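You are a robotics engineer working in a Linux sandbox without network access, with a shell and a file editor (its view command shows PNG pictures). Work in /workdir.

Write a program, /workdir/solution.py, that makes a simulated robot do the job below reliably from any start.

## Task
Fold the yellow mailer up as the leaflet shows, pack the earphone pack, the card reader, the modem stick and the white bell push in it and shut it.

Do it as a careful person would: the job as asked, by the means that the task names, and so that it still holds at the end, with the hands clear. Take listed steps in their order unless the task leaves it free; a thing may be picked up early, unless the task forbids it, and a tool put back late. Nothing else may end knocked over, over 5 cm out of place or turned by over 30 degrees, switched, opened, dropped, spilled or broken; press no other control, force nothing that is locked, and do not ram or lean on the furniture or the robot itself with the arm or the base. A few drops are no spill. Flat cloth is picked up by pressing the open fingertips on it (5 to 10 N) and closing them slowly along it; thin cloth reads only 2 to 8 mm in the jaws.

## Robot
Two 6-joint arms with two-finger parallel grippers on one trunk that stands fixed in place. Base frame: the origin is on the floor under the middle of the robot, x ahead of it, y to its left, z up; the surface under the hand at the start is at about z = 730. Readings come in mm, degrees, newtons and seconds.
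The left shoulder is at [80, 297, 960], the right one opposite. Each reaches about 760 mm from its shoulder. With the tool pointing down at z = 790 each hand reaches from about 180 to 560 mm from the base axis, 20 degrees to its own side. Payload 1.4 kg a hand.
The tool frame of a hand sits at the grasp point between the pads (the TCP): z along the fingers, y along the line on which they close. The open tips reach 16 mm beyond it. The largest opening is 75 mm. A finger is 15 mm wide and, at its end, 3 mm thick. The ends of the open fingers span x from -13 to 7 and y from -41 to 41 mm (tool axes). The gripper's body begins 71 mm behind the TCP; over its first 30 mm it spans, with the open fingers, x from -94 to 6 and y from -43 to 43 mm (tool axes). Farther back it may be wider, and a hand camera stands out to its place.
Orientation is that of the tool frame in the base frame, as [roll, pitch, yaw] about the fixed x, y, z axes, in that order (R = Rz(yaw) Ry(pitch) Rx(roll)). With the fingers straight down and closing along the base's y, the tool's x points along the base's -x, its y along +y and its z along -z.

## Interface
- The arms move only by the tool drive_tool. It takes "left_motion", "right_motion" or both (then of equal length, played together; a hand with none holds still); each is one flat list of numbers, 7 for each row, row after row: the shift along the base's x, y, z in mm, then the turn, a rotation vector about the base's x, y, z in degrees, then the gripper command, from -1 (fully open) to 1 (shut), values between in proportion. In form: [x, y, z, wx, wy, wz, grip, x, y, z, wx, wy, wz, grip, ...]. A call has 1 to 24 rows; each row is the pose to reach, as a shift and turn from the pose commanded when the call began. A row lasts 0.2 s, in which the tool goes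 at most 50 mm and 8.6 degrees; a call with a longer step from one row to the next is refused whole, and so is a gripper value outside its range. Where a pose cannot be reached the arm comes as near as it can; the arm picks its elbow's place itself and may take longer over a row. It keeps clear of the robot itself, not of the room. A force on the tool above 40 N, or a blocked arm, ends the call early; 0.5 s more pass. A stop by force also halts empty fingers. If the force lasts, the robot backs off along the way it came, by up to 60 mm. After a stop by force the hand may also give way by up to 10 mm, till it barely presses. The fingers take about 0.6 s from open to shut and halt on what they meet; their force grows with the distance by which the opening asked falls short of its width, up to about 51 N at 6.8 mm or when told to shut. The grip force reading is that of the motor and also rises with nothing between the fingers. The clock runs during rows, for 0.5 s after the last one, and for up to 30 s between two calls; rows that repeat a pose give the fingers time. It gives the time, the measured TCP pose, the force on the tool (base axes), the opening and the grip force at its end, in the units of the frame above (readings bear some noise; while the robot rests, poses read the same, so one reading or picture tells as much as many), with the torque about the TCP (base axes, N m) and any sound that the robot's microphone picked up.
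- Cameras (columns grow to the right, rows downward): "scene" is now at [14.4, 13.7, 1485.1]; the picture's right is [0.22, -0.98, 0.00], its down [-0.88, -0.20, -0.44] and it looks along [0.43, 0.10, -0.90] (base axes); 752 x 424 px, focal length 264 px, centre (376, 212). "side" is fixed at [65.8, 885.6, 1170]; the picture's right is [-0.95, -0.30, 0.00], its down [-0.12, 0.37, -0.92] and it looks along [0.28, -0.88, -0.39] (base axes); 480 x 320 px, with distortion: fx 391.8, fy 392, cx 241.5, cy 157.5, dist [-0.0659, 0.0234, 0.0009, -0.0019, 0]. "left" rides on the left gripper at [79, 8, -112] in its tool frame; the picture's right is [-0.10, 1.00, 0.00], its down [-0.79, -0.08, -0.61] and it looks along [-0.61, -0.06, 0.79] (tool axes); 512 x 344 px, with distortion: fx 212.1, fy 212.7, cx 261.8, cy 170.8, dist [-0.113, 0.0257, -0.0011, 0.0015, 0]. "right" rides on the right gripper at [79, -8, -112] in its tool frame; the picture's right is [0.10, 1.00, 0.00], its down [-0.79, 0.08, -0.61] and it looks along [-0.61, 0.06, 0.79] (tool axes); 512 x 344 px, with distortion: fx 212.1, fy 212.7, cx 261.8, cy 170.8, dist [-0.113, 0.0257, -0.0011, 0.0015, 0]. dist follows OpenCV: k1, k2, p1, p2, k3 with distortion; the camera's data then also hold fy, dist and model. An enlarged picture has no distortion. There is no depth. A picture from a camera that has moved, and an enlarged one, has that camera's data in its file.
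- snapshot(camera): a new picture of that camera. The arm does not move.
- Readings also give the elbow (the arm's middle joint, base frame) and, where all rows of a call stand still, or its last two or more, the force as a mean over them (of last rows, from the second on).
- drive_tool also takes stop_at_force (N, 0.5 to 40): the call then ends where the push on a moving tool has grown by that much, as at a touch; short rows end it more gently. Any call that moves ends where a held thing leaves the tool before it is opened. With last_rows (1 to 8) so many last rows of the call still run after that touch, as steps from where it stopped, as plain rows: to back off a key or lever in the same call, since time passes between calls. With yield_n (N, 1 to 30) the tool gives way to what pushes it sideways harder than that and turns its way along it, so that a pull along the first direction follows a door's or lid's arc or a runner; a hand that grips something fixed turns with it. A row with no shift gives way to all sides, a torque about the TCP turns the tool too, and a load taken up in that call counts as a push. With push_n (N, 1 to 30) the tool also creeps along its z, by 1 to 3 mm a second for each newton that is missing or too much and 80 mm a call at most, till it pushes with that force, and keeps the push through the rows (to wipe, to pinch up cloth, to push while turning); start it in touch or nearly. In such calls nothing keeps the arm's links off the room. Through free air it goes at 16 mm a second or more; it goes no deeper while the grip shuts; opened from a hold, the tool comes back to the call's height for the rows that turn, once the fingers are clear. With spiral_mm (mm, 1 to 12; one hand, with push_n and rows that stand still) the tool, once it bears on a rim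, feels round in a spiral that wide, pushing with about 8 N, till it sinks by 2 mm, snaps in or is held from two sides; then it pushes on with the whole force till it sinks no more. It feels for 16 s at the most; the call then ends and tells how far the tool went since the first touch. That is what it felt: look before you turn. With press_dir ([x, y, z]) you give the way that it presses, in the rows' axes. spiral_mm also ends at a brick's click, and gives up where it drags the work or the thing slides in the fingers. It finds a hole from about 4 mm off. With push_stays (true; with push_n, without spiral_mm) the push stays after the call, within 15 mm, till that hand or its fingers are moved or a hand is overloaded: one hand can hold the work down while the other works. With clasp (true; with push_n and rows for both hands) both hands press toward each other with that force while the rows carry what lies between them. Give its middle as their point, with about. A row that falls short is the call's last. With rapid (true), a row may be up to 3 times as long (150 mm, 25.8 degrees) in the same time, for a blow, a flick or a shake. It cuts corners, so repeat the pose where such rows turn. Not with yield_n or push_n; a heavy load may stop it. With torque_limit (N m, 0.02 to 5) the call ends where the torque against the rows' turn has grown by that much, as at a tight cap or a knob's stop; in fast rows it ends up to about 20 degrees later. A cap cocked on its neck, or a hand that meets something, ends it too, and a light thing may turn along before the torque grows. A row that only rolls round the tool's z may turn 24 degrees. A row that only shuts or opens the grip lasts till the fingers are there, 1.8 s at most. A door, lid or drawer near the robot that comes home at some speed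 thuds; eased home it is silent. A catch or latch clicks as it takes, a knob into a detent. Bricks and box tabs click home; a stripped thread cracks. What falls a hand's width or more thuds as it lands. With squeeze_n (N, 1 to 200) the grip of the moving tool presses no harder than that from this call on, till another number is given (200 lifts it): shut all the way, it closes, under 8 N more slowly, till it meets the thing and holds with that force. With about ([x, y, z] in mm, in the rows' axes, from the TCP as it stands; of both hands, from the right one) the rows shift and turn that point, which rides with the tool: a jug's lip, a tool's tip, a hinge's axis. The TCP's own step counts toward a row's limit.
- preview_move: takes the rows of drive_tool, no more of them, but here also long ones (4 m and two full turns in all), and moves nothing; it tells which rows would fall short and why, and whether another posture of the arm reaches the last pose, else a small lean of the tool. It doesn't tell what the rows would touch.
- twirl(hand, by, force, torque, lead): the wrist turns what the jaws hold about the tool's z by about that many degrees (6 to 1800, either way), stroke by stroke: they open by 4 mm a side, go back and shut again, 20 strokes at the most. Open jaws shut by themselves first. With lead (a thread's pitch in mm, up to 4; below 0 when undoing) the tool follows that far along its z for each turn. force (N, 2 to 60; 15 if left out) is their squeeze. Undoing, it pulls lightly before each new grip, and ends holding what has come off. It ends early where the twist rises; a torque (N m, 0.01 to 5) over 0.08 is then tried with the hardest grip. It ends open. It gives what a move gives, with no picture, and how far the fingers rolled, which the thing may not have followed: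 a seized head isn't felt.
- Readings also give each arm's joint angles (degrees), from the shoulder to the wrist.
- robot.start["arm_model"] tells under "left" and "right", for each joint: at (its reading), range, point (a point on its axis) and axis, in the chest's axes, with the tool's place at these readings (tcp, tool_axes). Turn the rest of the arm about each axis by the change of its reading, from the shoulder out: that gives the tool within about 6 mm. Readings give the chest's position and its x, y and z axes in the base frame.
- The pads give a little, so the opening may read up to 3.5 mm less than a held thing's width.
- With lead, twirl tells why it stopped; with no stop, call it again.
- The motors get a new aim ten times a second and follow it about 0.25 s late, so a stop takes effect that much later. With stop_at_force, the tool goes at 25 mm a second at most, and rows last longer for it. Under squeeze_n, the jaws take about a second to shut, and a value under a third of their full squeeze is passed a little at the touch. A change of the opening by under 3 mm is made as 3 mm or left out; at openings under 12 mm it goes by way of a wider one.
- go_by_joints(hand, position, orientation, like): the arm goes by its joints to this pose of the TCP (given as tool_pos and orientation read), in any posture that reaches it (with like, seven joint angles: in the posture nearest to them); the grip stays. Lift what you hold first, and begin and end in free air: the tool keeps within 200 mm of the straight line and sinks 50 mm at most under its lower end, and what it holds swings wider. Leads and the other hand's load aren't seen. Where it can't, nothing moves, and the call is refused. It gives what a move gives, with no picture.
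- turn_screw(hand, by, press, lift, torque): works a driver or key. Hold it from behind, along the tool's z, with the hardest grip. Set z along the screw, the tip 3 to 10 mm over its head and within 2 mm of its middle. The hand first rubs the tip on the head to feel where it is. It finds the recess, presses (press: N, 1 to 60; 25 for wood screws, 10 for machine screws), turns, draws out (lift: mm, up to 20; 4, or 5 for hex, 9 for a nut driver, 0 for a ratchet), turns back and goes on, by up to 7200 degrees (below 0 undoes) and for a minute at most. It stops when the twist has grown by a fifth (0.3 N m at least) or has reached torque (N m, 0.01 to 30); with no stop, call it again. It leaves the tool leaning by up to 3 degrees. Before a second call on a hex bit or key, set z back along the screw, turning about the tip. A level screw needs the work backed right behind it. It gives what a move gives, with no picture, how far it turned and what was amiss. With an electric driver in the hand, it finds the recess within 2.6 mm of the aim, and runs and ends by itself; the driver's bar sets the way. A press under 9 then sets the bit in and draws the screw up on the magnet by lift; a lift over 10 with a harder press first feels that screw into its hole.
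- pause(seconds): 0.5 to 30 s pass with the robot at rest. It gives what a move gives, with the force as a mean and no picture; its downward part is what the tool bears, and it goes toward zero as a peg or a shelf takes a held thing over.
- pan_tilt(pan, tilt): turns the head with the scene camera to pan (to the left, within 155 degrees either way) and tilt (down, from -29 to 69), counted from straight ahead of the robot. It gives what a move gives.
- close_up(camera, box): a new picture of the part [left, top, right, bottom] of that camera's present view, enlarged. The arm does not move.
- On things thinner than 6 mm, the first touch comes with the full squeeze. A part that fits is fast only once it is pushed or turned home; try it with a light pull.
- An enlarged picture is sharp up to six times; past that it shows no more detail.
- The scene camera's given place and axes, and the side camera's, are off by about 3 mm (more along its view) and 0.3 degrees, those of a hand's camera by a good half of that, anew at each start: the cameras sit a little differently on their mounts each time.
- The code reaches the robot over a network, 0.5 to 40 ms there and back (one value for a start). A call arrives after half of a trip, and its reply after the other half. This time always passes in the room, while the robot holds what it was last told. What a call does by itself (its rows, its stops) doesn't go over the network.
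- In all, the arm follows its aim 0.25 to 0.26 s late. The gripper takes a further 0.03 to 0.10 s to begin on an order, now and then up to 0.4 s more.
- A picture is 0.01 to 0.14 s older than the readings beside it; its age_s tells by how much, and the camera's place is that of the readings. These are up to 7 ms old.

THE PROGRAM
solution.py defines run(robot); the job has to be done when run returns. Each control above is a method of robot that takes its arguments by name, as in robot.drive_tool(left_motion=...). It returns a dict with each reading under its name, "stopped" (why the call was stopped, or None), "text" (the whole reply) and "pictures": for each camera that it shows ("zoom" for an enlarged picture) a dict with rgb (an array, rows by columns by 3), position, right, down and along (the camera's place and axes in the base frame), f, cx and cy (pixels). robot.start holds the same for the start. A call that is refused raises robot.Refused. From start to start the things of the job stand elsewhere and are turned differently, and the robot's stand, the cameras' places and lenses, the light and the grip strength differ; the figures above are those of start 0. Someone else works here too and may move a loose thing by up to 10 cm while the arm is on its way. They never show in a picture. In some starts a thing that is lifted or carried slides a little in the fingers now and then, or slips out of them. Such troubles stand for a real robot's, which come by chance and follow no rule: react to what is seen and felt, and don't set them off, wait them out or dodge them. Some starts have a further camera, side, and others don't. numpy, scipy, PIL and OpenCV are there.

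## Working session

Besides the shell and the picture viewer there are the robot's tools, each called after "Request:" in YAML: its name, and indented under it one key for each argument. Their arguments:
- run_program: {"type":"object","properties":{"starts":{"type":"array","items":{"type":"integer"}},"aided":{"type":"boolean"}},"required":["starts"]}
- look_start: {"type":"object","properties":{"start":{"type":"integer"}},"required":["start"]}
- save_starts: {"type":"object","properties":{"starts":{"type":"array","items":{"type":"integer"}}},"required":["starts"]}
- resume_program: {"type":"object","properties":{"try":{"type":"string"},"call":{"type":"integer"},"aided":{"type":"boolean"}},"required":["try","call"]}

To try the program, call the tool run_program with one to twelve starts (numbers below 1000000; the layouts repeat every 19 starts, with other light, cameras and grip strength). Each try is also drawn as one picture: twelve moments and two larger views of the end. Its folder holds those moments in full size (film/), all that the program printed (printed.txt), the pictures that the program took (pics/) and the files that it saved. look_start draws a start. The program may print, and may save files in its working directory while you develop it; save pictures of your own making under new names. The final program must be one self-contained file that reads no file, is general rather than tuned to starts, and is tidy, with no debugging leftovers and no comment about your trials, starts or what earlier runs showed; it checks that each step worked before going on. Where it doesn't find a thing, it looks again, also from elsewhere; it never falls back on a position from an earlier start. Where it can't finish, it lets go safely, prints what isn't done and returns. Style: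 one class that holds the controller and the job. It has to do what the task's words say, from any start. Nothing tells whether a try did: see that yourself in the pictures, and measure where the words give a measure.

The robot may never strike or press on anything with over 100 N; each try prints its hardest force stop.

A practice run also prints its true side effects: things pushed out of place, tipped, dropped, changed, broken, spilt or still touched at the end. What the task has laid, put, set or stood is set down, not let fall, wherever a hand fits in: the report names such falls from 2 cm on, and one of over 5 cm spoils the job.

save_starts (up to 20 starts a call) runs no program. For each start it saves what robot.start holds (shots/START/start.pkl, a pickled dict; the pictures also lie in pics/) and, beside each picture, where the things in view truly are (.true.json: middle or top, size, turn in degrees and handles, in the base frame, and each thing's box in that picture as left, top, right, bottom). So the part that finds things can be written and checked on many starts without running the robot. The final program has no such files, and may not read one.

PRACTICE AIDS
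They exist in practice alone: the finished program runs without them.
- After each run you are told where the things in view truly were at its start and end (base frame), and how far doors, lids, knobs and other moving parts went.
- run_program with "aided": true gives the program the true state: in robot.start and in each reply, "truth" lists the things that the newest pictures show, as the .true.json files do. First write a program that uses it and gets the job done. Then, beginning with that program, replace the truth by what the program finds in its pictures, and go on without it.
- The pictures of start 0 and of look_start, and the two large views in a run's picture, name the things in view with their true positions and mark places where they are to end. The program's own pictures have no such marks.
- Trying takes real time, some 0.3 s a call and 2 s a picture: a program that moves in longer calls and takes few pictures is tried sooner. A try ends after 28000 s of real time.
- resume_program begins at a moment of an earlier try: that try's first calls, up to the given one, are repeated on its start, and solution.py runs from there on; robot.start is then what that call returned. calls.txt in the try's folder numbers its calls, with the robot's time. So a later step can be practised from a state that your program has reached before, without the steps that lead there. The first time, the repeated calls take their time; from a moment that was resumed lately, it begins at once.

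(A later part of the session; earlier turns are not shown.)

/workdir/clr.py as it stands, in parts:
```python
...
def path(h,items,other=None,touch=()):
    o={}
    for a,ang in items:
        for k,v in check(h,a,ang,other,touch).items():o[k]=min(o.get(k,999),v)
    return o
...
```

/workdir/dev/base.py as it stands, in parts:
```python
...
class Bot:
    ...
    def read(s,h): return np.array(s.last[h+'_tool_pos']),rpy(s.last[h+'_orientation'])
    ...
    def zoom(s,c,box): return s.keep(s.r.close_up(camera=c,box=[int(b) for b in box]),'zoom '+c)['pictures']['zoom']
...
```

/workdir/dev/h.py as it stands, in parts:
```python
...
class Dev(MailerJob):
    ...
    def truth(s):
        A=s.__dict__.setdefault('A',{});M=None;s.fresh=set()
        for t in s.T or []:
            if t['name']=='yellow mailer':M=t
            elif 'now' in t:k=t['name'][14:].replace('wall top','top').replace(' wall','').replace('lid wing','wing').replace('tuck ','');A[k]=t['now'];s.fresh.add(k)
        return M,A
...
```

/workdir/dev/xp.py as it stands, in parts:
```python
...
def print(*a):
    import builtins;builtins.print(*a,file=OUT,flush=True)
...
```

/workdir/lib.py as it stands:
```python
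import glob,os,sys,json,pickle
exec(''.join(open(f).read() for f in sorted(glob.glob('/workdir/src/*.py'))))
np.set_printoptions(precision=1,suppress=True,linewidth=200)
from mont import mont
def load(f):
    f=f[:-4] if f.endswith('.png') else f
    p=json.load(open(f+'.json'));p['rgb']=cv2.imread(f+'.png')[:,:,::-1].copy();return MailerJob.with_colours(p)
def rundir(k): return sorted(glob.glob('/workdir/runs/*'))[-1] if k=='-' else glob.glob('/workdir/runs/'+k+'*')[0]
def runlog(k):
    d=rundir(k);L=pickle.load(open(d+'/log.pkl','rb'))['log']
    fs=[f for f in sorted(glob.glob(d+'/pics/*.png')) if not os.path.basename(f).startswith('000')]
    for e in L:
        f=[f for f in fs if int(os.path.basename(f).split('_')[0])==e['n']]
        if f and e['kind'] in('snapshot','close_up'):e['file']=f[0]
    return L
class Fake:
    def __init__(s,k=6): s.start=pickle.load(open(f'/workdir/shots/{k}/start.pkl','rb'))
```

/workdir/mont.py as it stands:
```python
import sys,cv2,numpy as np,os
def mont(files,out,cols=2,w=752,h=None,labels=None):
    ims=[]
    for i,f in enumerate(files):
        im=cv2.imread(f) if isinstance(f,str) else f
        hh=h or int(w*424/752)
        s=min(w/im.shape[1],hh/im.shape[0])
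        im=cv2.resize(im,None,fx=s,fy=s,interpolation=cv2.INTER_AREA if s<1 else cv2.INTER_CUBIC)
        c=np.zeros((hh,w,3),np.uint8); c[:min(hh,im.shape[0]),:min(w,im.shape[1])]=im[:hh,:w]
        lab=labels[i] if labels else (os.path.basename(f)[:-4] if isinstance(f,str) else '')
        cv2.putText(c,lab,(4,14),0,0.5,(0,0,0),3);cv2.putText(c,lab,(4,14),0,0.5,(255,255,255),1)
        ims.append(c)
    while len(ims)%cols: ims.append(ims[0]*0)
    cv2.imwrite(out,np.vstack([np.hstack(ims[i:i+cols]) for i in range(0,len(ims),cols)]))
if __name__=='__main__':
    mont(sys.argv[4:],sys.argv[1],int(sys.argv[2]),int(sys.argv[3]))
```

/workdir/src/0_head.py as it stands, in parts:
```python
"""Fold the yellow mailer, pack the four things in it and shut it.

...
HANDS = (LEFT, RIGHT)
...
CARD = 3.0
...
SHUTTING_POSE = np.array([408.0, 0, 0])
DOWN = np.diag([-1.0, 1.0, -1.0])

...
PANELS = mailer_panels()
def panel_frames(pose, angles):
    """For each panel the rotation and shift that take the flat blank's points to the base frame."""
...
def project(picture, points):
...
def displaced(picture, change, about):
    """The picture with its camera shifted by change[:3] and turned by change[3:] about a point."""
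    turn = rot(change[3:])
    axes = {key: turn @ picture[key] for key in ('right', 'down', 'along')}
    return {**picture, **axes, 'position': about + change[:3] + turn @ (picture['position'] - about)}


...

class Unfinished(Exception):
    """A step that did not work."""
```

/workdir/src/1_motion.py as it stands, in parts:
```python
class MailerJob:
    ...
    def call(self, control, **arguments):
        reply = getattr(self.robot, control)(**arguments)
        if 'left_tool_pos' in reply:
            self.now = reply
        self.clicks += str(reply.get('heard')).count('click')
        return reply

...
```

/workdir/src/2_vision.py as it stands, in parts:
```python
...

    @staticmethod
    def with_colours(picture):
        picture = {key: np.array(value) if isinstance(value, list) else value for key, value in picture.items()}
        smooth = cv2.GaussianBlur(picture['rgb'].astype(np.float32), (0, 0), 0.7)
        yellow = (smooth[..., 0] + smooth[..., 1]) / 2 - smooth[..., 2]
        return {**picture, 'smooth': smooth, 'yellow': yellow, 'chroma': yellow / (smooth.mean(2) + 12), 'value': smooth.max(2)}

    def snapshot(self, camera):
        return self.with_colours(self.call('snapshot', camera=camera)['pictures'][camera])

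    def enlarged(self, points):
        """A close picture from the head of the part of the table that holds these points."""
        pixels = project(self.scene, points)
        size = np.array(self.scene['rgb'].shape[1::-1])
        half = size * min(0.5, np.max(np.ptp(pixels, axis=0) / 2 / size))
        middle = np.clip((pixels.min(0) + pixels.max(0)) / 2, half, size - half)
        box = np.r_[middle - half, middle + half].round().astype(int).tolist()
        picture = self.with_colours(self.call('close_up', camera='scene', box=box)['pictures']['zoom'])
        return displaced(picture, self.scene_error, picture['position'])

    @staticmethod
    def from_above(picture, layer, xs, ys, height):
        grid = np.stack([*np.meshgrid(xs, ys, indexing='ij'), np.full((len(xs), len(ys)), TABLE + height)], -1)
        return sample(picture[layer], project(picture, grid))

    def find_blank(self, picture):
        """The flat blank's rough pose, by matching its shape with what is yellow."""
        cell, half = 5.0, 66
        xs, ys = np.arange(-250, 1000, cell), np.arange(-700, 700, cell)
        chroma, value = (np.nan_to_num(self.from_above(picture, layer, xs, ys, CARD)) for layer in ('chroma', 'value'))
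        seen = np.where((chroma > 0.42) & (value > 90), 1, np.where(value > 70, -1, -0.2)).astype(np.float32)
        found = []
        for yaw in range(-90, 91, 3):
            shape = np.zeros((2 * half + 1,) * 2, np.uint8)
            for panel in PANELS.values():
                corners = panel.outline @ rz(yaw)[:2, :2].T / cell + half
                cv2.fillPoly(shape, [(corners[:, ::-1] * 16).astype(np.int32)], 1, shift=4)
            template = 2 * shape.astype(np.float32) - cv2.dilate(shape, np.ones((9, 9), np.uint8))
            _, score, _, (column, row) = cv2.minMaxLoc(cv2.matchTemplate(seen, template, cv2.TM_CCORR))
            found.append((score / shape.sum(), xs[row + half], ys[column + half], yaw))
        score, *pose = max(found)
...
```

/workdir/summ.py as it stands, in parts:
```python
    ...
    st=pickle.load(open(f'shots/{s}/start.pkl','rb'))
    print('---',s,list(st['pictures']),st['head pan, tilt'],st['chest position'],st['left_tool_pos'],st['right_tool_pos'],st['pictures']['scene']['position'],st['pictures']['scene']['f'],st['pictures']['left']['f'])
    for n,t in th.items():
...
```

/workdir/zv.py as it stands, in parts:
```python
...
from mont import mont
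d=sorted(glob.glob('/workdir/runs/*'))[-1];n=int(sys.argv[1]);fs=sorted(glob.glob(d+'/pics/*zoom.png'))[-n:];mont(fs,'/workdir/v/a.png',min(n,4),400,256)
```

```bash
cd /workdir && cat > /tmp/a.py <<'E'
exec(open('lib.py').read())
fs=[]
for k in('059_start4','059_start17','063','064'):
    fs+=[e['file'] for e in runlog(k) if e.get('file') and e['kind']=='close_up']
print(len(fs),cv2.imread(fs[0]).shape)
mont([fs[i] for i in(2,3,4,5,6,7,10,11,16,17,19,21,22,26,27)],'v/a.png',3,600,338)
E
python3 /tmp/a.py
```

```text
4 (424, 752, 3)Traceback (most recent call last):
  File "/tmp/a.py", line 6, in <module>
    mont([fs[i] for i in(2,3,4,5,6,7,10,11,16,17,19,21,22,26,27)],'v/a.png',3,600,338)
          ~~^^^
IndexError: list index out of range
```

View /workdir/v/a.png

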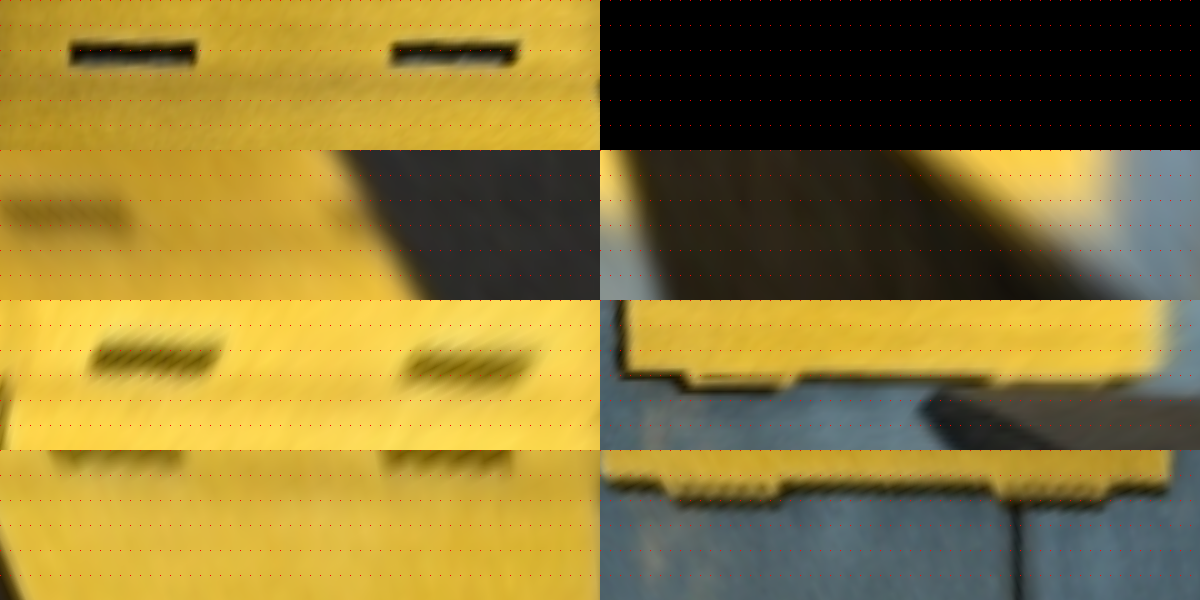

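```bash
cd /workdir && for k in 059_start4 063_start4 064_start4; do ls runs/$k/pics | grep png | tr '\n' ' ' | cut -c1-700; echo; done; head -5 runs/064_start4/calls.txt | cut -c1-150; cat runs/064_start4/pics/*zoom.json | head -c 600; du -sh runs; df -h /workdir | tail -1
```

```text
000_left.png 000_right.png 000_scene.png 000_side.png 005_scene.png 006_zoom.png 008_left.png 009_right.png 012_left.png 013_right.png 015_left.png 016_right.png 019_left.png 020_right.png 022_left.png 023_right.png 026_left.png 027_right.png 029_left.png 030_right.png 033_left.png 034_right.png 036_zoom.png 086_zoom.png 109_zoom.png 131_zoom.png 150_zoom.png 189_zoom.png 234_zoom.png 256_zoom.png 328_zoom.png 

343_zoom.png 346_zoom.png 351_left.png 357_zoom.png 364_left.png 366_left.png 368_left.png 376_left.png 383_left.png 387_left.png 391_right.png 397_zoom.png 403_left.png 408_zoom.png 425_left.png 433_zoom.png 450_right.png 459_zoom.png 465_left.png 471_left.png 476_zoom.png 482_left.png 488_left.png 493_zoom.png 499_left.png 505_left.png 510_zoom.png 

460_zoom.png 470_left.png 477_left.png 485_zoom.png 489_left.png 491_left.png 493_left.png 495_left.png 498_left.png 500_left.png 502_left.png 503_left.png 508_left.png 511_zoom.png 

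1 1.8 s drive_tool
2 2.5 s go_by_joints
3 3.2 s go_by_joints
4 4.3 s pan_tilt
5 4.4 s snapshot
{"position": [18.3, -0.0, 1487.3], "right": [-0.0007, -1.0, 0.0], "down": [-0.8831, 0.0006, -0.4692], "along": [0.4692, -0.0004, -0.8831], "f": 948.2, "cx": 380.7, "cy": 282.7, "age_s": 0.038}{"position": [18.3, -0.0, 1487.3], "right": [-0.0008, -1.0, 0.0], "down": [-0.8831, 0.0007, -0.4692], "along": [0.4692, -0.0003, -0.8831], "f": 948.2, "cx": 383.9, "cy": 285.8, "age_s": 0.023}{"position": [18.3, -0.0, 1487.3], "right": [-0.0007, -1.0, 0.0], "down": [-0.8831, 0.0006, -0.4692], "along": [0.4692, -0.0003, -0.8831], "f": 948.2, "cx": 383.9, "cy": 285.8, "age_s": 0.043}319M	runs
/dev/vda        252G  1.8G   80G   3% /
```

```bash
cd /workdir && python3 - <<'E'
p='/workdir/lib.py';s=open(p).read()
a=s.index("    for e in L:\n");b=s.index("    return L\n")
s=s[:a]+"    fs.sort(key=lambda f:int(os.path.basename(f).split('_')[0]))\n    for e,f in zip([e for e in L if e['kind'] in('snapshot','close_up')],fs):e['file']=f\n"+s[b:]
open(p,'w').write(s)
E
python3 /tmp/a.py
```

```text
31 (424, 752, 3)
```

View /workdir/v/a.png

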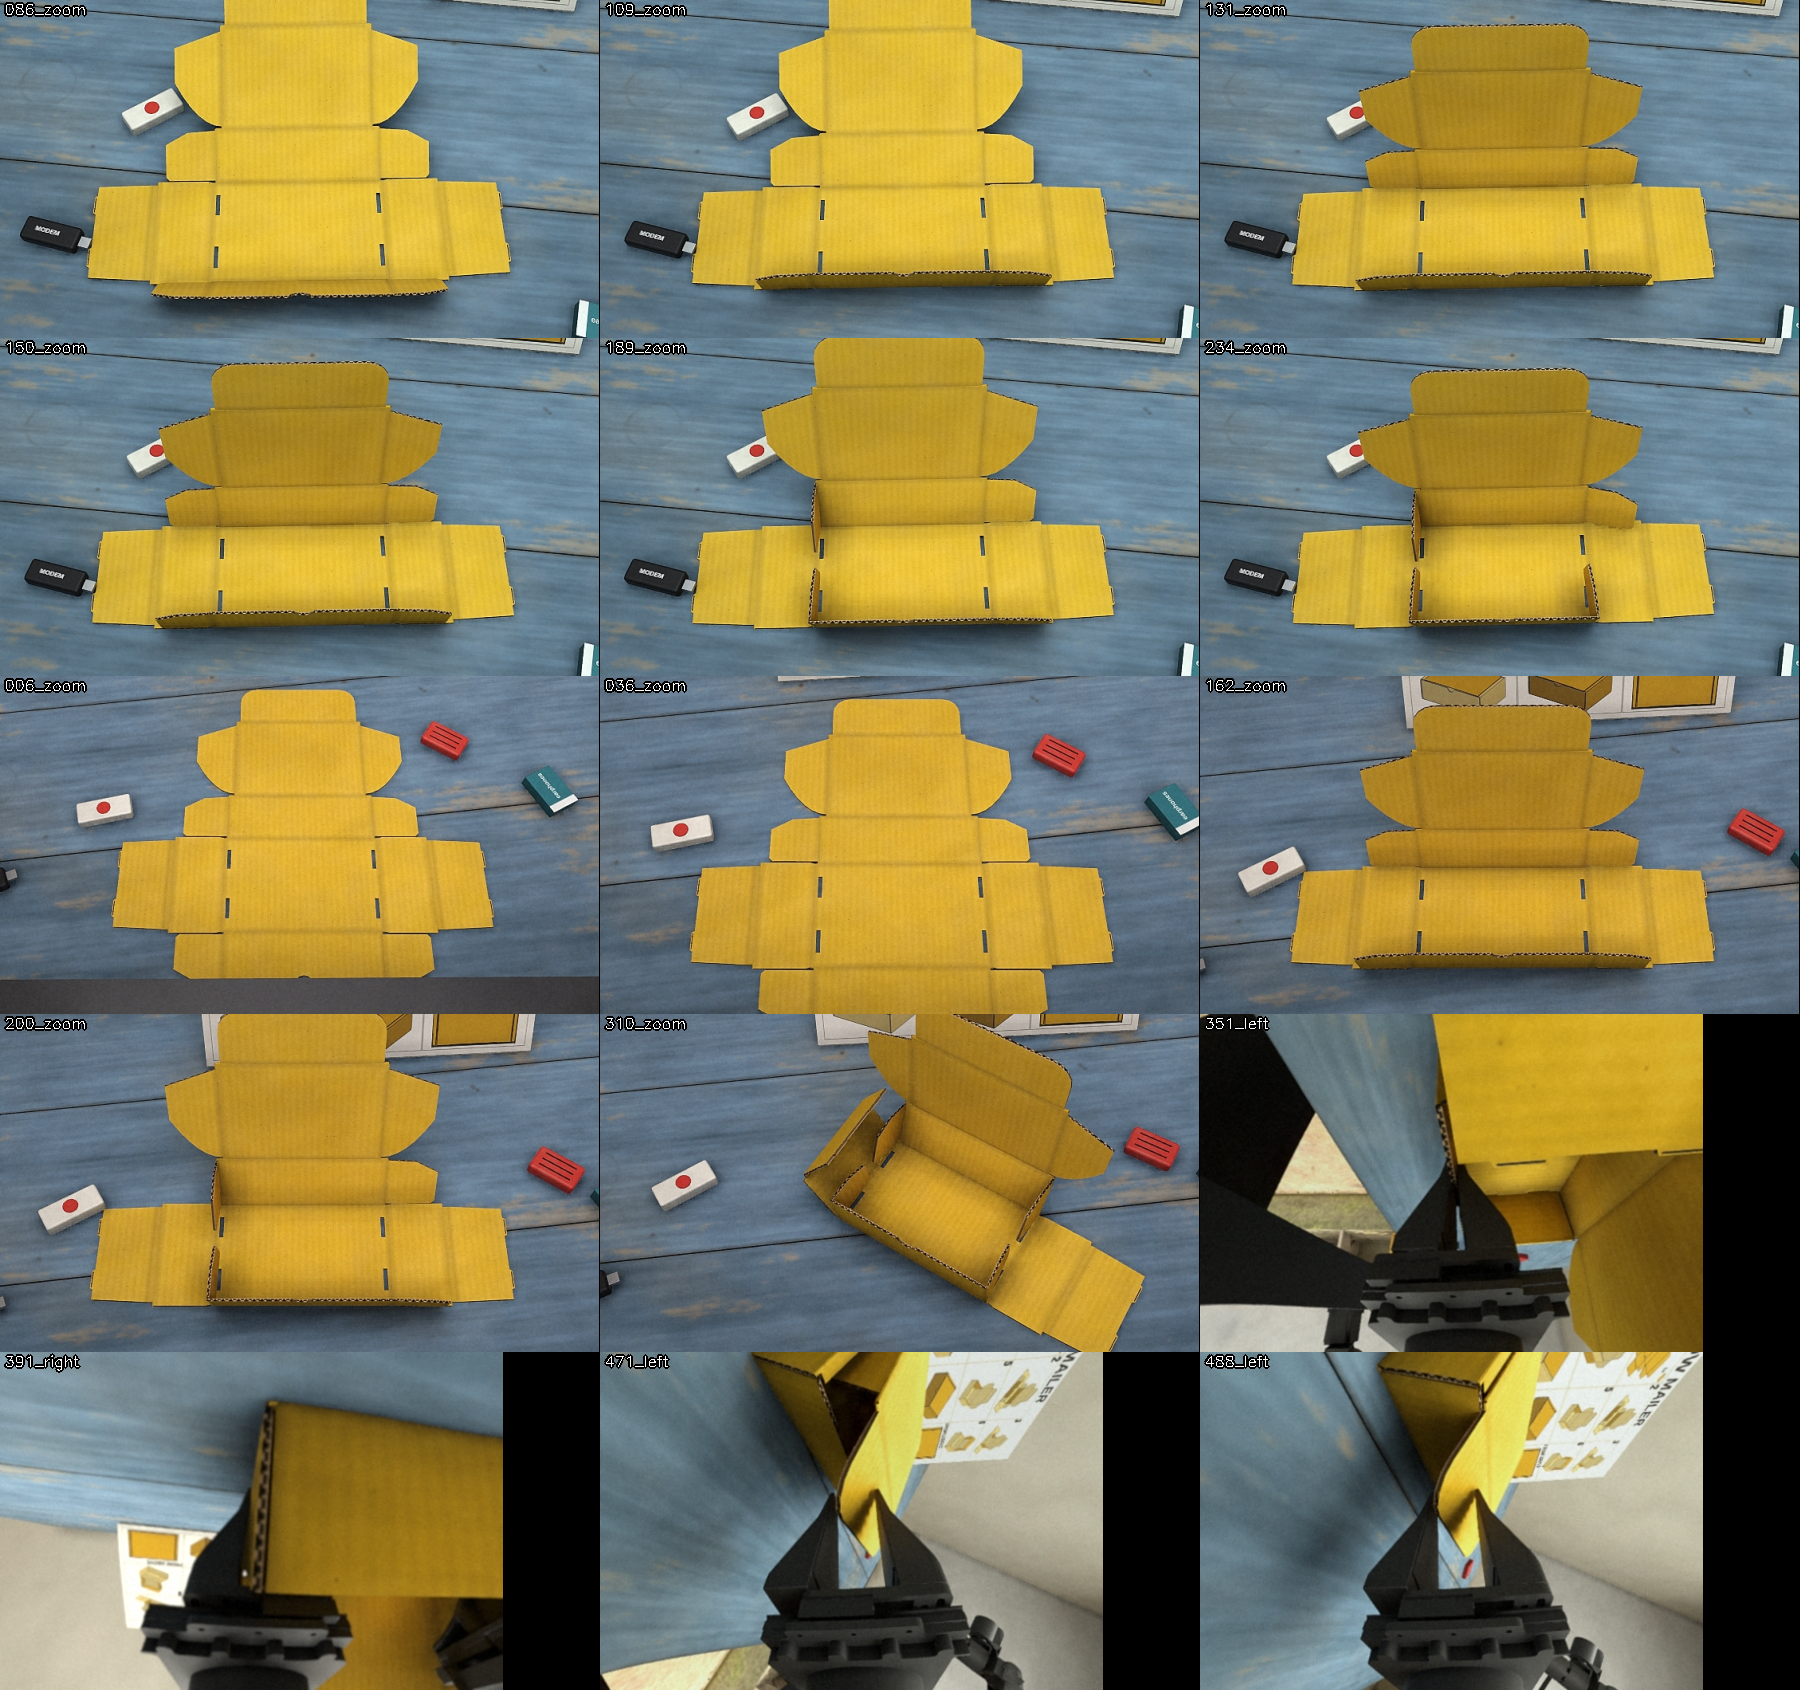

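```bash
cd /workdir && cat > mkset.py <<'E'
exec(open('lib.py').read())
def key(t):return t['name'][14:].replace('wall top','top').replace(' wall','').replace('lid wing','wing').replace('tuck ','')
D=[]
for d in sorted(glob.glob('runs/*')):
    k=os.path.basename(d)
    if int(k[:3])<44 or not os.path.exists(d+'/log.pkl'):continue
    P=pickle.load(open(d+'/log.pkl','rb'));L=P['log']
    fs=sorted(glob.glob(d+'/pics/*zoom.png'),key=lambda f:int(os.path.basename(f).split('_')[0]));cs=[e for e in L if e['kind']=='close_up']
    own=any('pic' in e for e in cs)
    if not own and len(fs)!=len(cs) or not P['marks']:print('skip',k,len(fs),len(cs));continue
    for e,f in zip(cs,fs):e['file']=f
    err=list(P['marks'].values())[0]['scene_error']
    for i,e in enumerate(L):
        if e['kind']=='close_up' and e['camera']=='scene' and e['truth'] and e['n']>10 and (not own or 'pic' in e):
            M=[t for t in e['truth'] if t['name']=='yellow mailer']
            if not M or e['now']['left_tool_pos'][1]<350 or e['now']['right_tool_pos'][1]>-350:continue
            A={key(t):t['now'] for t in e['truth'] if 'now' in t}
            D.append(dict(run=k,n=e['n'],file=d+'/'+e['pic'] if own else e['file'],err=err,pose=np.array([*M[0]['centre'][:2],M[0]['yaw']+90]),A=A,prior=e['pose'],angles=e.get('angles') or list(P['marks'].values())[0]['angles']))
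pickle.dump(D,open('set.pkl','wb'));print(len(D),[(d['run'][:3],d['n']) for d in D][-60:])
E
python3 mkset.py
python3 - <<'E'
p='/workdir/src/0_head.py';s=open(p).read()
s=s.replace('''class Unfinished(Exception):''','''def cut_edges(name):
    """Which sides of a panel's outline are cut, not creased."""
    outline = PANELS[name].outline
    middles = (outline + np.roll(outline, -1, 0)) / 2
    creases = [panel for other, panel in PANELS.items() if panel.parent and name in (other, panel.parent)]
    return np.all([np.abs((middles - panel.hinge) @ panel.axis[::-1]) > 0.1 for panel in creases], 0)


CUTS = {name: cut_edges(name) for name in PANELS}
LAYERS = sorted(PANELS, key=lambda name: 'base outer front back lid flap ear top inner wing'.index(name.split()[-1]))


def drawing(picture, pose, angles):
    """What each pixel would show of the mailer: 0 nothing, 1 a cut edge, from 2 on the face of a panel."""
    frames, faces = panel_frames(pose, angles), []
    for label, name in enumerate(LAYERS, 2):
        turn, shift = frames[name]
        facing = np.sign((picture['position'] - shift) @ turn[:, 2])
        outline = PANELS[name].outline @ turn[:, :2].T + shift
        faces.append((facing * label, name, outline[:, None] + np.outer([facing, -facing], CARD / 2 * turn[:, 2])))
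    faces.sort(key=lambda face: (face[0] < 0, face[0]))
    pixels = (16 * project(picture, np.vstack([face[2] for face in faces]))).astype(np.int32)
    labels = np.zeros(picture['rgb'].shape[:2], np.uint8)
    for label, name, corners in faces:
        ends, pixels = pixels[:len(corners)], pixels[len(corners):]
        cv2.fillPoly(labels, np.hstack([ends, np.vstack([ends[1:], ends[:1]])[:, ::-1]])[CUTS[name]], 1, shift=4)
        cv2.fillPoly(labels, [ends[:, 0]], abs(label), shift=4)
    return labels


def misfit(picture, pose, angles):
    """Roughly the number of pixels that speak against this state of the mailer: by colour, or by uneven shading."""
    counts = cv2.calcHist([drawing(picture, pose, angles), picture['shade']], [0, 1], None, [20, 32], [0, 20, 0, 32])
    other, dark, yellow = counts[:, 0], counts[:, 1], counts[:, 2:]
    colours = yellow[0].sum() + 0.3 * dark[0] + 0.4 * other[1] + 0.5 * yellow[1].sum() + other[2:].sum() + 0.7 * dark[2:].sum()
    levels = np.arange(yellow.shape[1])
    return colours + (yellow[2:] @ np.minimum(0.015 * (levels - levels[:, None]) ** 2, 0.35)).min(1).sum()


class Unfinished(Exception):''')
open(p,'w').write(s)
p='/workdir/src/2_vision.py';s=open(p).read()
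s+='''
    @staticmethod
    def with_shades(picture):
        """Sort the pixels: 0 not the mailer, 1 dark or dull like a cut edge, from 2 on yellow by its brightness."""
        chroma, value = picture['chroma'], picture['value']
        if np.mean(chroma > 0.5) < 0.02:
            raise Unfinished('the mailer is out of sight')
        light = np.maximum(value, 1) / np.percentile(value[chroma > 0.5], 90)
        shade = np.where((chroma > 0.5) & (light > 0.42), np.clip(28 + 25 * np.log(light), 2, 31), (chroma > 0) & (light < 0.7))
        return {**picture, 'shade': shade.astype(np.uint8)}

    def fit_mailer(self, picture):
        """The pose and the fold angles that explain the picture best. What is hidden stays as expected."""
        names = ['x', 'y', 'yaw', *self.angles]
        expected = np.r_[self.pose, list(self.angles.values())]
        axes = dict(zip(names, np.eye(len(names))))
        trades = [axes[name] - axes[panel.parent] for name, panel in PANELS.items() if name.endswith(('lid', 'flap', 'inner'))]

        def cost(state):
            surprise = np.log1p(((state - expected)[3:] / 8) ** 2).sum()
            return misfit(picture, state[:3], dict(zip(names, state))) + 12 * surprise

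        def jump(state, changes):
            return min([state] + [np.array([change.get(name, value) for name, value in zip(names, state)])
                                  for change in changes], key=cost)

        def descend(state, ways, steps):
            least = cost(state)
            for step, way, sign in itertools.product(steps, ways, (1, -1)):
                while (tried := cost(state + sign * step * way)) < least:
                    state, least = state + sign * step * way, tried
            return state

        state = expected
        for steps in ((24, 12, 6, 3), (4, 2)):
            state = descend(state, list(axes.values())[:3], steps)
            for hand in HANDS:
                state = jump(state, [dict(zip((f'{hand} outer', f'{hand} top', f'{hand} inner'), angles)) for angles in SIDE_STATES])
            for name in self.angles:
                if name.endswith(('front', 'back', 'ear', 'wing')):
                    state = jump(state, [{name: angle} for angle in range(0, 112, 4)])
            state = jump(state, [{'lid': lid, 'flap': flap} for lid in range(0, 91, 10) for flap in range(0, 91, 15)])
            state = descend(state, [*axes.values(), *trades], steps[-2:])
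        state = descend(state, [*axes.values(), *trades], (2, 1, 0.5))
        return state[:3], dict(zip(names[3:], state[3:])), cost(state) / np.sum(picture['shade'] > 1)

    def look(self):
        """See how the mailer lies and how far each of its flaps is folded."""
        for margin in (55, 160, 55):
            corners = np.vstack([PANELS[name].outline @ turn[:, :2].T + shift
                                 for name, (turn, shift) in panel_frames(self.pose, self.angles).items()])
            picture = self.enlarged(np.vstack([corners + margin * (X + Y), corners - margin * (X + Y)]))
            pose, self.angles, doubt = self.fit_mailer(self.with_shades(picture))
            moved, self.pose = np.linalg.norm(pose - self.pose), pose
            if moved < 50 and doubt < 0.25:
                return
'''
open(p,'w').write(s)
p='/workdir/src/0_head.py';s=open(p).read()
s=s.replace("DOWN = np.diag","SIDE_STATES = [(0, 0, 0), (20, 0, 0), (45, 0, 0), (50, 20, 5), (52, 22, 52), (51, 41, 67), (90, 88, 92)]\nDOWN = np.diag")
open(p,'w').write(s)
E
cat > tv.py <<'E'
exec(open('lib.py').read())
import time
D=pickle.load(open('set.pkl','rb'));sel=eval('list(range(len(D)))['+sys.argv[1]+']') if ':' in sys.argv[1] else eval('['+sys.argv[1]+']')
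ab=lambda k:''.join(w[0] for w in k.split()[:-1])+k.split()[-1][:2]
def one(i):
    d=D[i];s=MailerJob(Fake());p=load(d['file']);p=s.with_shades(displaced(p,d['err'],p['position']))
    s.pose=d['prior'].copy();s.angles.update({k:v for k,v in d['angles'].items() if k in s.angles});t=time.time()
    pose,A,c=s.fit_mailer(p)
    o='%d %s %d %s c%.2f %.0fs '%(i,d['run'][:3],d['n'],pose-d['pose'],c,time.time()-t)+' '.join('%s=%.0f/%.0f'%(ab(k),A[k],v) for k,v in d['A'].items() if abs(A[k]-v)>3)+' | '+' '.join('%s=%.0f'%(ab(k),v) for k,v in A.items() if k not in d['A'] and abs(v)>3 and (' ' not in k or abs(v-90)>5))
    lab=drawing(p,pose,A);im=p['rgb'].copy();im[(cv2.Canny(lab*10,1,2)>0)&(lab!=1)]=(255,0,255)
    return o,im,p['shade']
from multiprocessing import Pool
cv2.setNumThreads(0)
R=Pool(2).map(one,sel)
for r in R:print(r[0])
ims=[r[1] for r in R][:6]
if len(ims)<4:ims+=[np.dstack([np.where(r[2]==1,255,r[2]*8),r[2]*8,r[2]*8]).astype(np.uint8) for r in R]
ims+=[ims[0]*0]*(len(ims)%2)
cv2.imwrite('v/a.png',np.vstack([np.hstack(ims[i:i+2]) for i in range(0,len(ims),2)])[:,:,::-1])
E
OMP_NUM_THREADS=1 python3 tv.py :
```

```text
skip 044_start6 0 1
skip 045_start6 1 1
skip 050_start6 3 2
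skip 051_start6 5 4
skip 052_start6 8 7
skip 053_start6 8 7
skip 054_start6 5 4
skip 055_start6 6 5
skip 056_start6 3 2
skip 057_start6 6 5
skip 060_start4 2 1
skip 061_start4 2 1
skip 062_start4 0 0
skip 063_start4 10 9
skip 064_start4 3 2
30 [('049', 221), ('058', 32), ('058', 44), ('058', 56), ('058', 68), ('058', 96), ('058', 32), ('058', 44), ('058', 56), ('058', 68), ('059', 32), ('059', 46), ('059', 80), ('059', 99), ('059', 117), ('059', 134), ('059', 168), ('059', 202), ('059', 269), ('059', 32), ('059', 70), ('059', 89), ('059', 107), ('059', 124), ('059', 158), ('059', 199), ('059', 219), ('059', 286), ('059', 32), ('059', 46)]multiprocessing.pool.RemoteTraceback: 
"""
Traceback (most recent call last):
  File "/workdir/tv.py", line 8, in one
    pose,A,c=s.fit_mailer(p)
             ~~~~~~~~~~~~^^^
  File "<string>", line 608, in fit_mailer
  File "<string>", line 600, in descend
  File "<string>", line 593, in cost
  File "<string>", line 291, in misfit
  File "<string>", line 285, in drawing
cv2.error: OpenCV(4.12.0) /io/opencv/modules/imgproc/src/drawing.cpp:2426: error: (-215:Assertion failed) p.checkVector(2, CV_32S) > 0 in function 'fillPoly'

"""

The above exception was the direct cause of the following exception:

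Traceback (most recent call last):
  File "/workdir/tv.py", line 14, in <module>
    R=Pool(2).map(one,sel)
cv2.error: OpenCV(4.12.0) /io/opencv/modules/imgproc/src/drawing.cpp:2426: error: (-215:Assertion failed) p.checkVector(2, CV_32S) > 0 in function 'fillPoly'
```

```bash
cd /workdir && sed -i "s/^    own=any/    if len(fs)==len(cs)+1:fs=fs[1:]\n    own=any/; s/print(len(D),.*/print(len(D))/" mkset.py && python3 mkset.py | tail -1 && sed -i 's/cv2.fillPoly(labels, \[ends\[:, 0\]\], abs(label), shift=4)/cv2.fillPoly(labels, [ends[:, 0].copy()], abs(label), shift=4)/; s/\[:, ::-1\]\])\[CUTS\[name\]\], 1, shift=4)/[:, ::-1]])[CUTS[name]].copy(), 1, shift=4)/' src/0_head.py && python3 - <<'E'
exec(open('/workdir/lib.py').read())
print({k:v.astype(int) for k,v in CUTS.items() if 'right' not in k})
E
sed -i 's/cv2.fillPoly(labels, np.hstack(\(.*\))\[CUTS\[name\]\].copy(), 1/cv2.fillPoly(labels, list(np.hstack(\1)[CUTS[name]]), 1/' src/0_head.py; OMP_NUM_THREADS=1 python3 tv.py : 2>&1 | tail -70
```

```text
59
{'base': array([0, 0, 0, 0]), 'front': array([1, 1, 1, 1, 0, 0, 0, 1, 1, 1, 1, 1]), 'back': array([0, 0, 0, 0]), 'lid': array([0, 0, 0, 0]), 'flap': array([1, 1, 1, 1, 1, 1, 1, 1, 1, 1, 1, 0]), 'left front ear': array([1, 1, 1, 1, 1, 0]), 'left back ear': array([1, 1, 1, 1, 1, 0]), 'left wing': array([1, 1, 1, 1, 1, 1, 1, 1, 0]), 'left outer': array([1, 1, 0, 1, 1, 0]), 'left top': array([1, 0, 1, 0]), 'left inner': array([1, 1, 1, 0])}
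0 049 221 [ 3.7 -2.4  0.4] c0.14 1s rwi=8/0 lwi=3/-0 rto=55/83 lto=69/89 lfea=83/90 rin=106/96 | fr=88 ba=88 fl=6 lbea=83 rbea=82
1 050 246 [ 3.4 -1.9 -0.6] c0.16 1s lwi=-5/-0 rwi=-6/1 rto=69/83 lfea=83/90 rfea=82/90 lin=72/91 | fr=88 ba=92 fl=16 lbea=84 rbea=82
2 050 270 [ 8.9 -1.9  0.4] c0.18 1s rwi=4/1 lto=82/89 rto=89/83 lfea=83/90 lwi=108/97 lin=80/91 rin=76/96 rbea=82/90 | fr=84 ba=90 fl=18 lbea=114 rfea=84
3 051 248 [ 3.4 -0.4 -0.6] c0.16 1s rwi=-6/2 lwi=-7/-0 rto=79/83 lto=76/89 rfea=80/90 rin=90/96 lin=84/91 rbea=81/90 | fr=88 ba=91 fl=17 lbea=84
4 051 274 [ 3.9 -2.4  0.4] c0.17 1s rwi=4/1 lto=71/89 rin=80/96 lbea=82/90 rbea=84/90 | fr=88 ba=88 fl=21 rfea=84
5 051 300 [ 4.4 -1.4 -0.1] c0.18 1s rto=78/83 rin=89/96 lin=74/91 rbea=82/90 lbea=84/90 | fr=88 ba=90 fl=22 lfea=84 rfea=82
6 052 246 [ 6.4 -2.4 -0.6] c0.20 1s rwi=-12/1 lwi=-12/-0 lto=84/89 rfea=84/90 lin=78/91 rin=81/96 lbea=81/90 | fr=86 ba=96 fl=16 lfea=82 rbea=82
7 052 271 [ 3.9 -2.4  0.4] c0.21 1s lto=66/89 rin=83/96 lbea=82/90 rbea=84/90 | fr=88 ba=90 fl=60 rfea=84
8 052 296 [ 2.9 -1.9  0.4] c0.23 1s rto=76/83 rin=87/96 lin=76/91 rbea=82/90 lbea=84/90 | fr=90 ba=90 fl=41 lfea=84 rfea=83
9 052 326 [ 3.9 -1.4  0.4] c0.24 1s lwi=102/92 lto=84/89 lin=78/91 rfea=82/90 | lfea=119 lbea=108 rbea=82 rin=80
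10 053 245 [ 7.4 -1.4  0.4] c0.16 1s rwi=4/0 rto=72/83 lto=84/89 rfea=84/90 lwi=108/99 rin=92/96 lin=78/91 rbea=82/90 | fr=85 ba=89 lfea=83 lbea=113
11 053 269 [ 4.9 -2.4  0.4] c0.17 1s rto=79/83 lto=76/89 rfea=84/90 lwi=106/99 rin=89/96 rbea=83/90 | fr=88 ba=88 fl=3 lbea=82
12 053 287 [ 2.9 -1.4  0.4] c0.25 1s rto=77/83 rwi=104/96 lto=80/89 rfea=84/90 rin=87/96 lwi=109/99 rbea=81/90 | fr=89 ba=100 lbea=81 lin=80
13 053 325 [-12.1   5.1   0.4] c0.40 1s lfea=116/90 lto=94/88 lwi=111/98 fl=71/40 lin=106/91 fr=84/91 lbea=110/90 li=6/32 ba=100/89 | rfea=112 rwi=13 rto=82
14 054 330 [-49.1   3.6   0.4] c0.57 1s lou=119/90 rto=58/84 rwi=82/95 rou=97/90 fl=53/-45 li=0/54 | fr=114 ba=96 lbea=78 rbea=84
15 055 328 [ 0.4  0.6 -0.6] c0.31 1s rto=79/84 rin=87/96 | ba=91
16 056 279 [ 4.5 -2.   0. ] c0.17 1s rto=74/84 lin=74/91 rin=91/96 lbea=84/90 rbea=82/90 | fr=89 ba=89 lfea=84
17 057 336 [ 3.9 -1.4 -0.1] c0.19 1s lto=92/88 lbea=79/90 rwi=87/96 | ba=108 li=10 lfea=82 rfea=80 rbea=80
18 058 32 [-3.9 -1.2 -0.1] c0.05 1s  | lbea=-5
19 058 44 [-5.  1.  0.] c0.06 1s rto=-4/0 rbea=6/0 lfea=-5/0 rwi=9/-0 rou=6/-0 | 
20 058 56 [-4. -2.  1.] c0.06 1s rwi=-4/-0 rto=-5/0 | lwi=-4
21 058 68 [-2.5  0.   0. ] c0.06 1s rwi=-4/0 lin=12/-0 lto=-14/0 rbea=-4/0 fr=-8/0 | fl=-4 lbea=-5 lwi=-4
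22 058 96 [-1. -1.  0.] c0.09 1s lin=6/0 lto=-4/0 rbea=-4/0 fr=17/21 rou=-5/1 | ba=4 fl=8 lbea=-4 lwi=5
23 058 32 [ 4.5 -2.1  0.6] c0.33 1s rin=12/0 rto=38/0 rou=46/0 lfea=-11/-0 | fr=62
24 058 44 [ 4.  1. -1.] c0.11 1s rbea=6/0 rou=6/0 lou=-6/-0 lfea=8/0 | fr=66 lbea=-10 lwi=-5
25 058 56 [ 5.  0. -1.] c0.10 1s lfea=-4/0 rwi=4/-0 rbea=4/0 rou=7/0 fr=-10/-0 | lbea=-5
26 058 68 [ 4. -3.  1.] c0.10 1s lfea=4/0 rwi=-6/0 rbea=-8/0 rou=-6/-0 | fl=-4
27 059 32 [-4.4 -1.1 -0.1] c0.06 1s  | fr=-6
28 059 46 [-3.6  0.9 -0.1] c0.06 1s rwi=8/0 rbea=6/0 rou=4/-0 lfea=-8/0 | lbea=-4 rfea=4
29 059 80 [-4.  0.  0.] c0.10 1s lbea=-3/1 | fr=54 ba=28 fl=18 lwi=-8
30 059 99 [-4.4 -1.1 -0.1] c0.12 1s rbea=23/0 | fr=80 ba=28 fl=22 lwi=4 rwi=20
31 059 117 [-3.9 -0.1 -0.1] c0.16 1s  | fr=80 ba=79 fl=4
32 059 134 [-4.4 -0.6 -0.1] c0.16 1s rwi=-4/0 | fr=80 ba=78 li=6 rbea=-3
33 059 168 [-2.4 -0.6 -0.1] c0.13 1s rin=14/0 rto=-13/-0 rfea=4/-1 rwi=6/0 rbea=8/-1 | fr=88 ba=62 li=7 fl=5 lwi=8
34 059 202 [-5.4 -1.1 -0.1] c0.14 1s lwi=6/1 rwi=4/0 | fr=72 ba=60 li=6 fl=5 rbea=96
35 059 269 [-7.7 -1.2  1.4] c0.17 1s rin=4/0 rou=-4/0 rfea=85/95 fl=-4/-1 lin=46/53 lto=28/21 | fr=84 ba=74 lwi=-10 lou=50
36 059 32 [-1.9 -0.5  0.3] c0.07 1s  | 
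37 059 70 [-5. -1. -1.] c0.05 1s rou=6/1 rbea=24/1 | fr=58 ba=28 rwi=32
38 059 89 [-1.4 -2.5  0.3] c0.07 1s lbea=5/1 | fr=80 ba=28 li=-4 lwi=10
39 059 107 [-0.9 -0.5  0.3] c0.08 1s lin=-5/1 lto=8/1 lwi=-4/1 | fr=80 ba=80 fl=5 lbea=-4
40 059 124 [ 4.1 -0.5  0.3] c0.08 1s lin=8/1 rin=12/0 lto=-4/1 rto=-7/-0 rou=-6/-0 | fr=76 ba=78 li=8 lbea=4 rbea=6
41 059 158 [ 3.1 -1.5  0.3] c0.07 1s lin=6/0 rin=5/0 lto=8/0 rto=4/-0 lou=-8/0 rou=-7/0 | fr=68 ba=66 li=9 fl=-4 rbea=8
42 059 199 [-2.4 -0.5  0.3] c0.09 1s lin=-4/0 lto=6/-0 | fr=69 ba=76 li=10 rbea=16
43 059 219 [-1.4 -0.5  0.3] c0.08 1s  | fr=70 ba=60 li=9
44 059 286 [-6.2 -4.   2.3] c0.14 1s rto=-10/-0 rwi=13/0 rfea=102/96 rbea=96/92 fl=12/0 li=7/14 lin=54/50 | fr=73 ba=74 lfea=100 lou=51
45 059 32 [ 4.3 -2.8  0.6] c0.34 1s rin=80/0 rto=36/0 rou=45/0 | fr=60 lfea=-8 rfea=123
46 059 46 [ 2.2 -2.3  0.6] c0.10 1s rto=6/0 | fr=8
47 061 297 [ 0.7 -1.2 -0.7] c0.12 1s lto=61/41 lin=61/67 lfea=118/89 rwi=-4/0 fl=-6/-1 rfea=85/90 | fr=88 ba=90 li=7 rbea=84
48 063 300 [ 0.7 -1.2 -0.7] c0.12 1s lto=63/41 lin=59/67 lfea=117/89 rwi=-4/0 fl=-6/-1 rfea=84/90 | fr=88 ba=90 li=7 rbea=84
49 063 310 [-1.5 -0.5 -1. ] c0.12 1s lto=44/41 rto=71/80 lfea=118/89 rfea=84/90 rin=96/99 | fr=90 ba=88 li=7 rbea=84
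50 063 348 [ 0.5 -0.2 -0.7] c0.10 1s lto=83/90 rto=74/92 lfea=84/90 rfea=83/90 lin=81/90 rin=90/87 | fr=88 ba=90 li=7 lbea=83 rbea=83
51 063 359 [-1. -1.  0.] c0.15 1s lto=78/89 rto=89/92 rfea=115/90 lin=83/90 rin=80/87 rbea=84/90 | fr=90 ba=89 li=7 lfea=84 lbea=84
52 063 383 [-0.9 -2.5  0.3] c0.16 1s lto=84/89 rto=88/92 lwi=109/98 lin=85/90 rin=78/87 rbea=85/90 | fr=89 ba=90 li=7 fl=-5 lfea=116 lbea=107
53 063 407 [ 0.1 -0.5 -0.7] c0.18 1s lto=86/89 rto=87/92 lwi=108/97 rwi=108/96 lin=84/90 rin=83/87 lbea=108/90 rbea=104/90 | fr=88 ba=89 li=6 lfea=119 rfea=116
54 063 424 [-36.9   0.5  -3.7] c0.65 1s lfea=120/90 lou=100/90 rwi=82/96 lbea=84/90 rou=97/90 | fr=65 ba=94 li=20 fl=44 rfea=149 rbea=80
55 063 440 [-0.4 -2.5  0.3] c0.50 1s lfea=110/90 lto=93/89 lwi=105/97 lin=94/90 lbea=81/90 fl=-4/2 rto=96/92 | fr=88 ba=94 li=56
56 063 456 [ 0.1 -2.5  0.3] c0.54 1s lfea=102/90 lin=99/90 lbea=82/90 fl=-13/2 rwi=103/96 rou=95/90 | fr=88 ba=94 li=59 rbea=84
57 064 431 [-0.9 -1.5 -0.2] c0.25 1s lto=84/89 lfea=118/90 lwi=106/97 rto=89/92 rwi=108/96 lin=85/90 rin=82/87 lbea=134/90 | fr=89 ba=91 li=7 fl=67 rfea=116 rbea=118
58 064 456 [-0.9 -0.5 -0.7] c0.18 1s lto=92/89 lin=95/90 lbea=83/90 | fr=88 ba=93 li=88 fl=90 rfea=83 rbea=84
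```

```bash
cd /workdir && OMP_NUM_THREADS=1 python3 tv.py 30,57,58 >/dev/null
```

```text
(no output)
```

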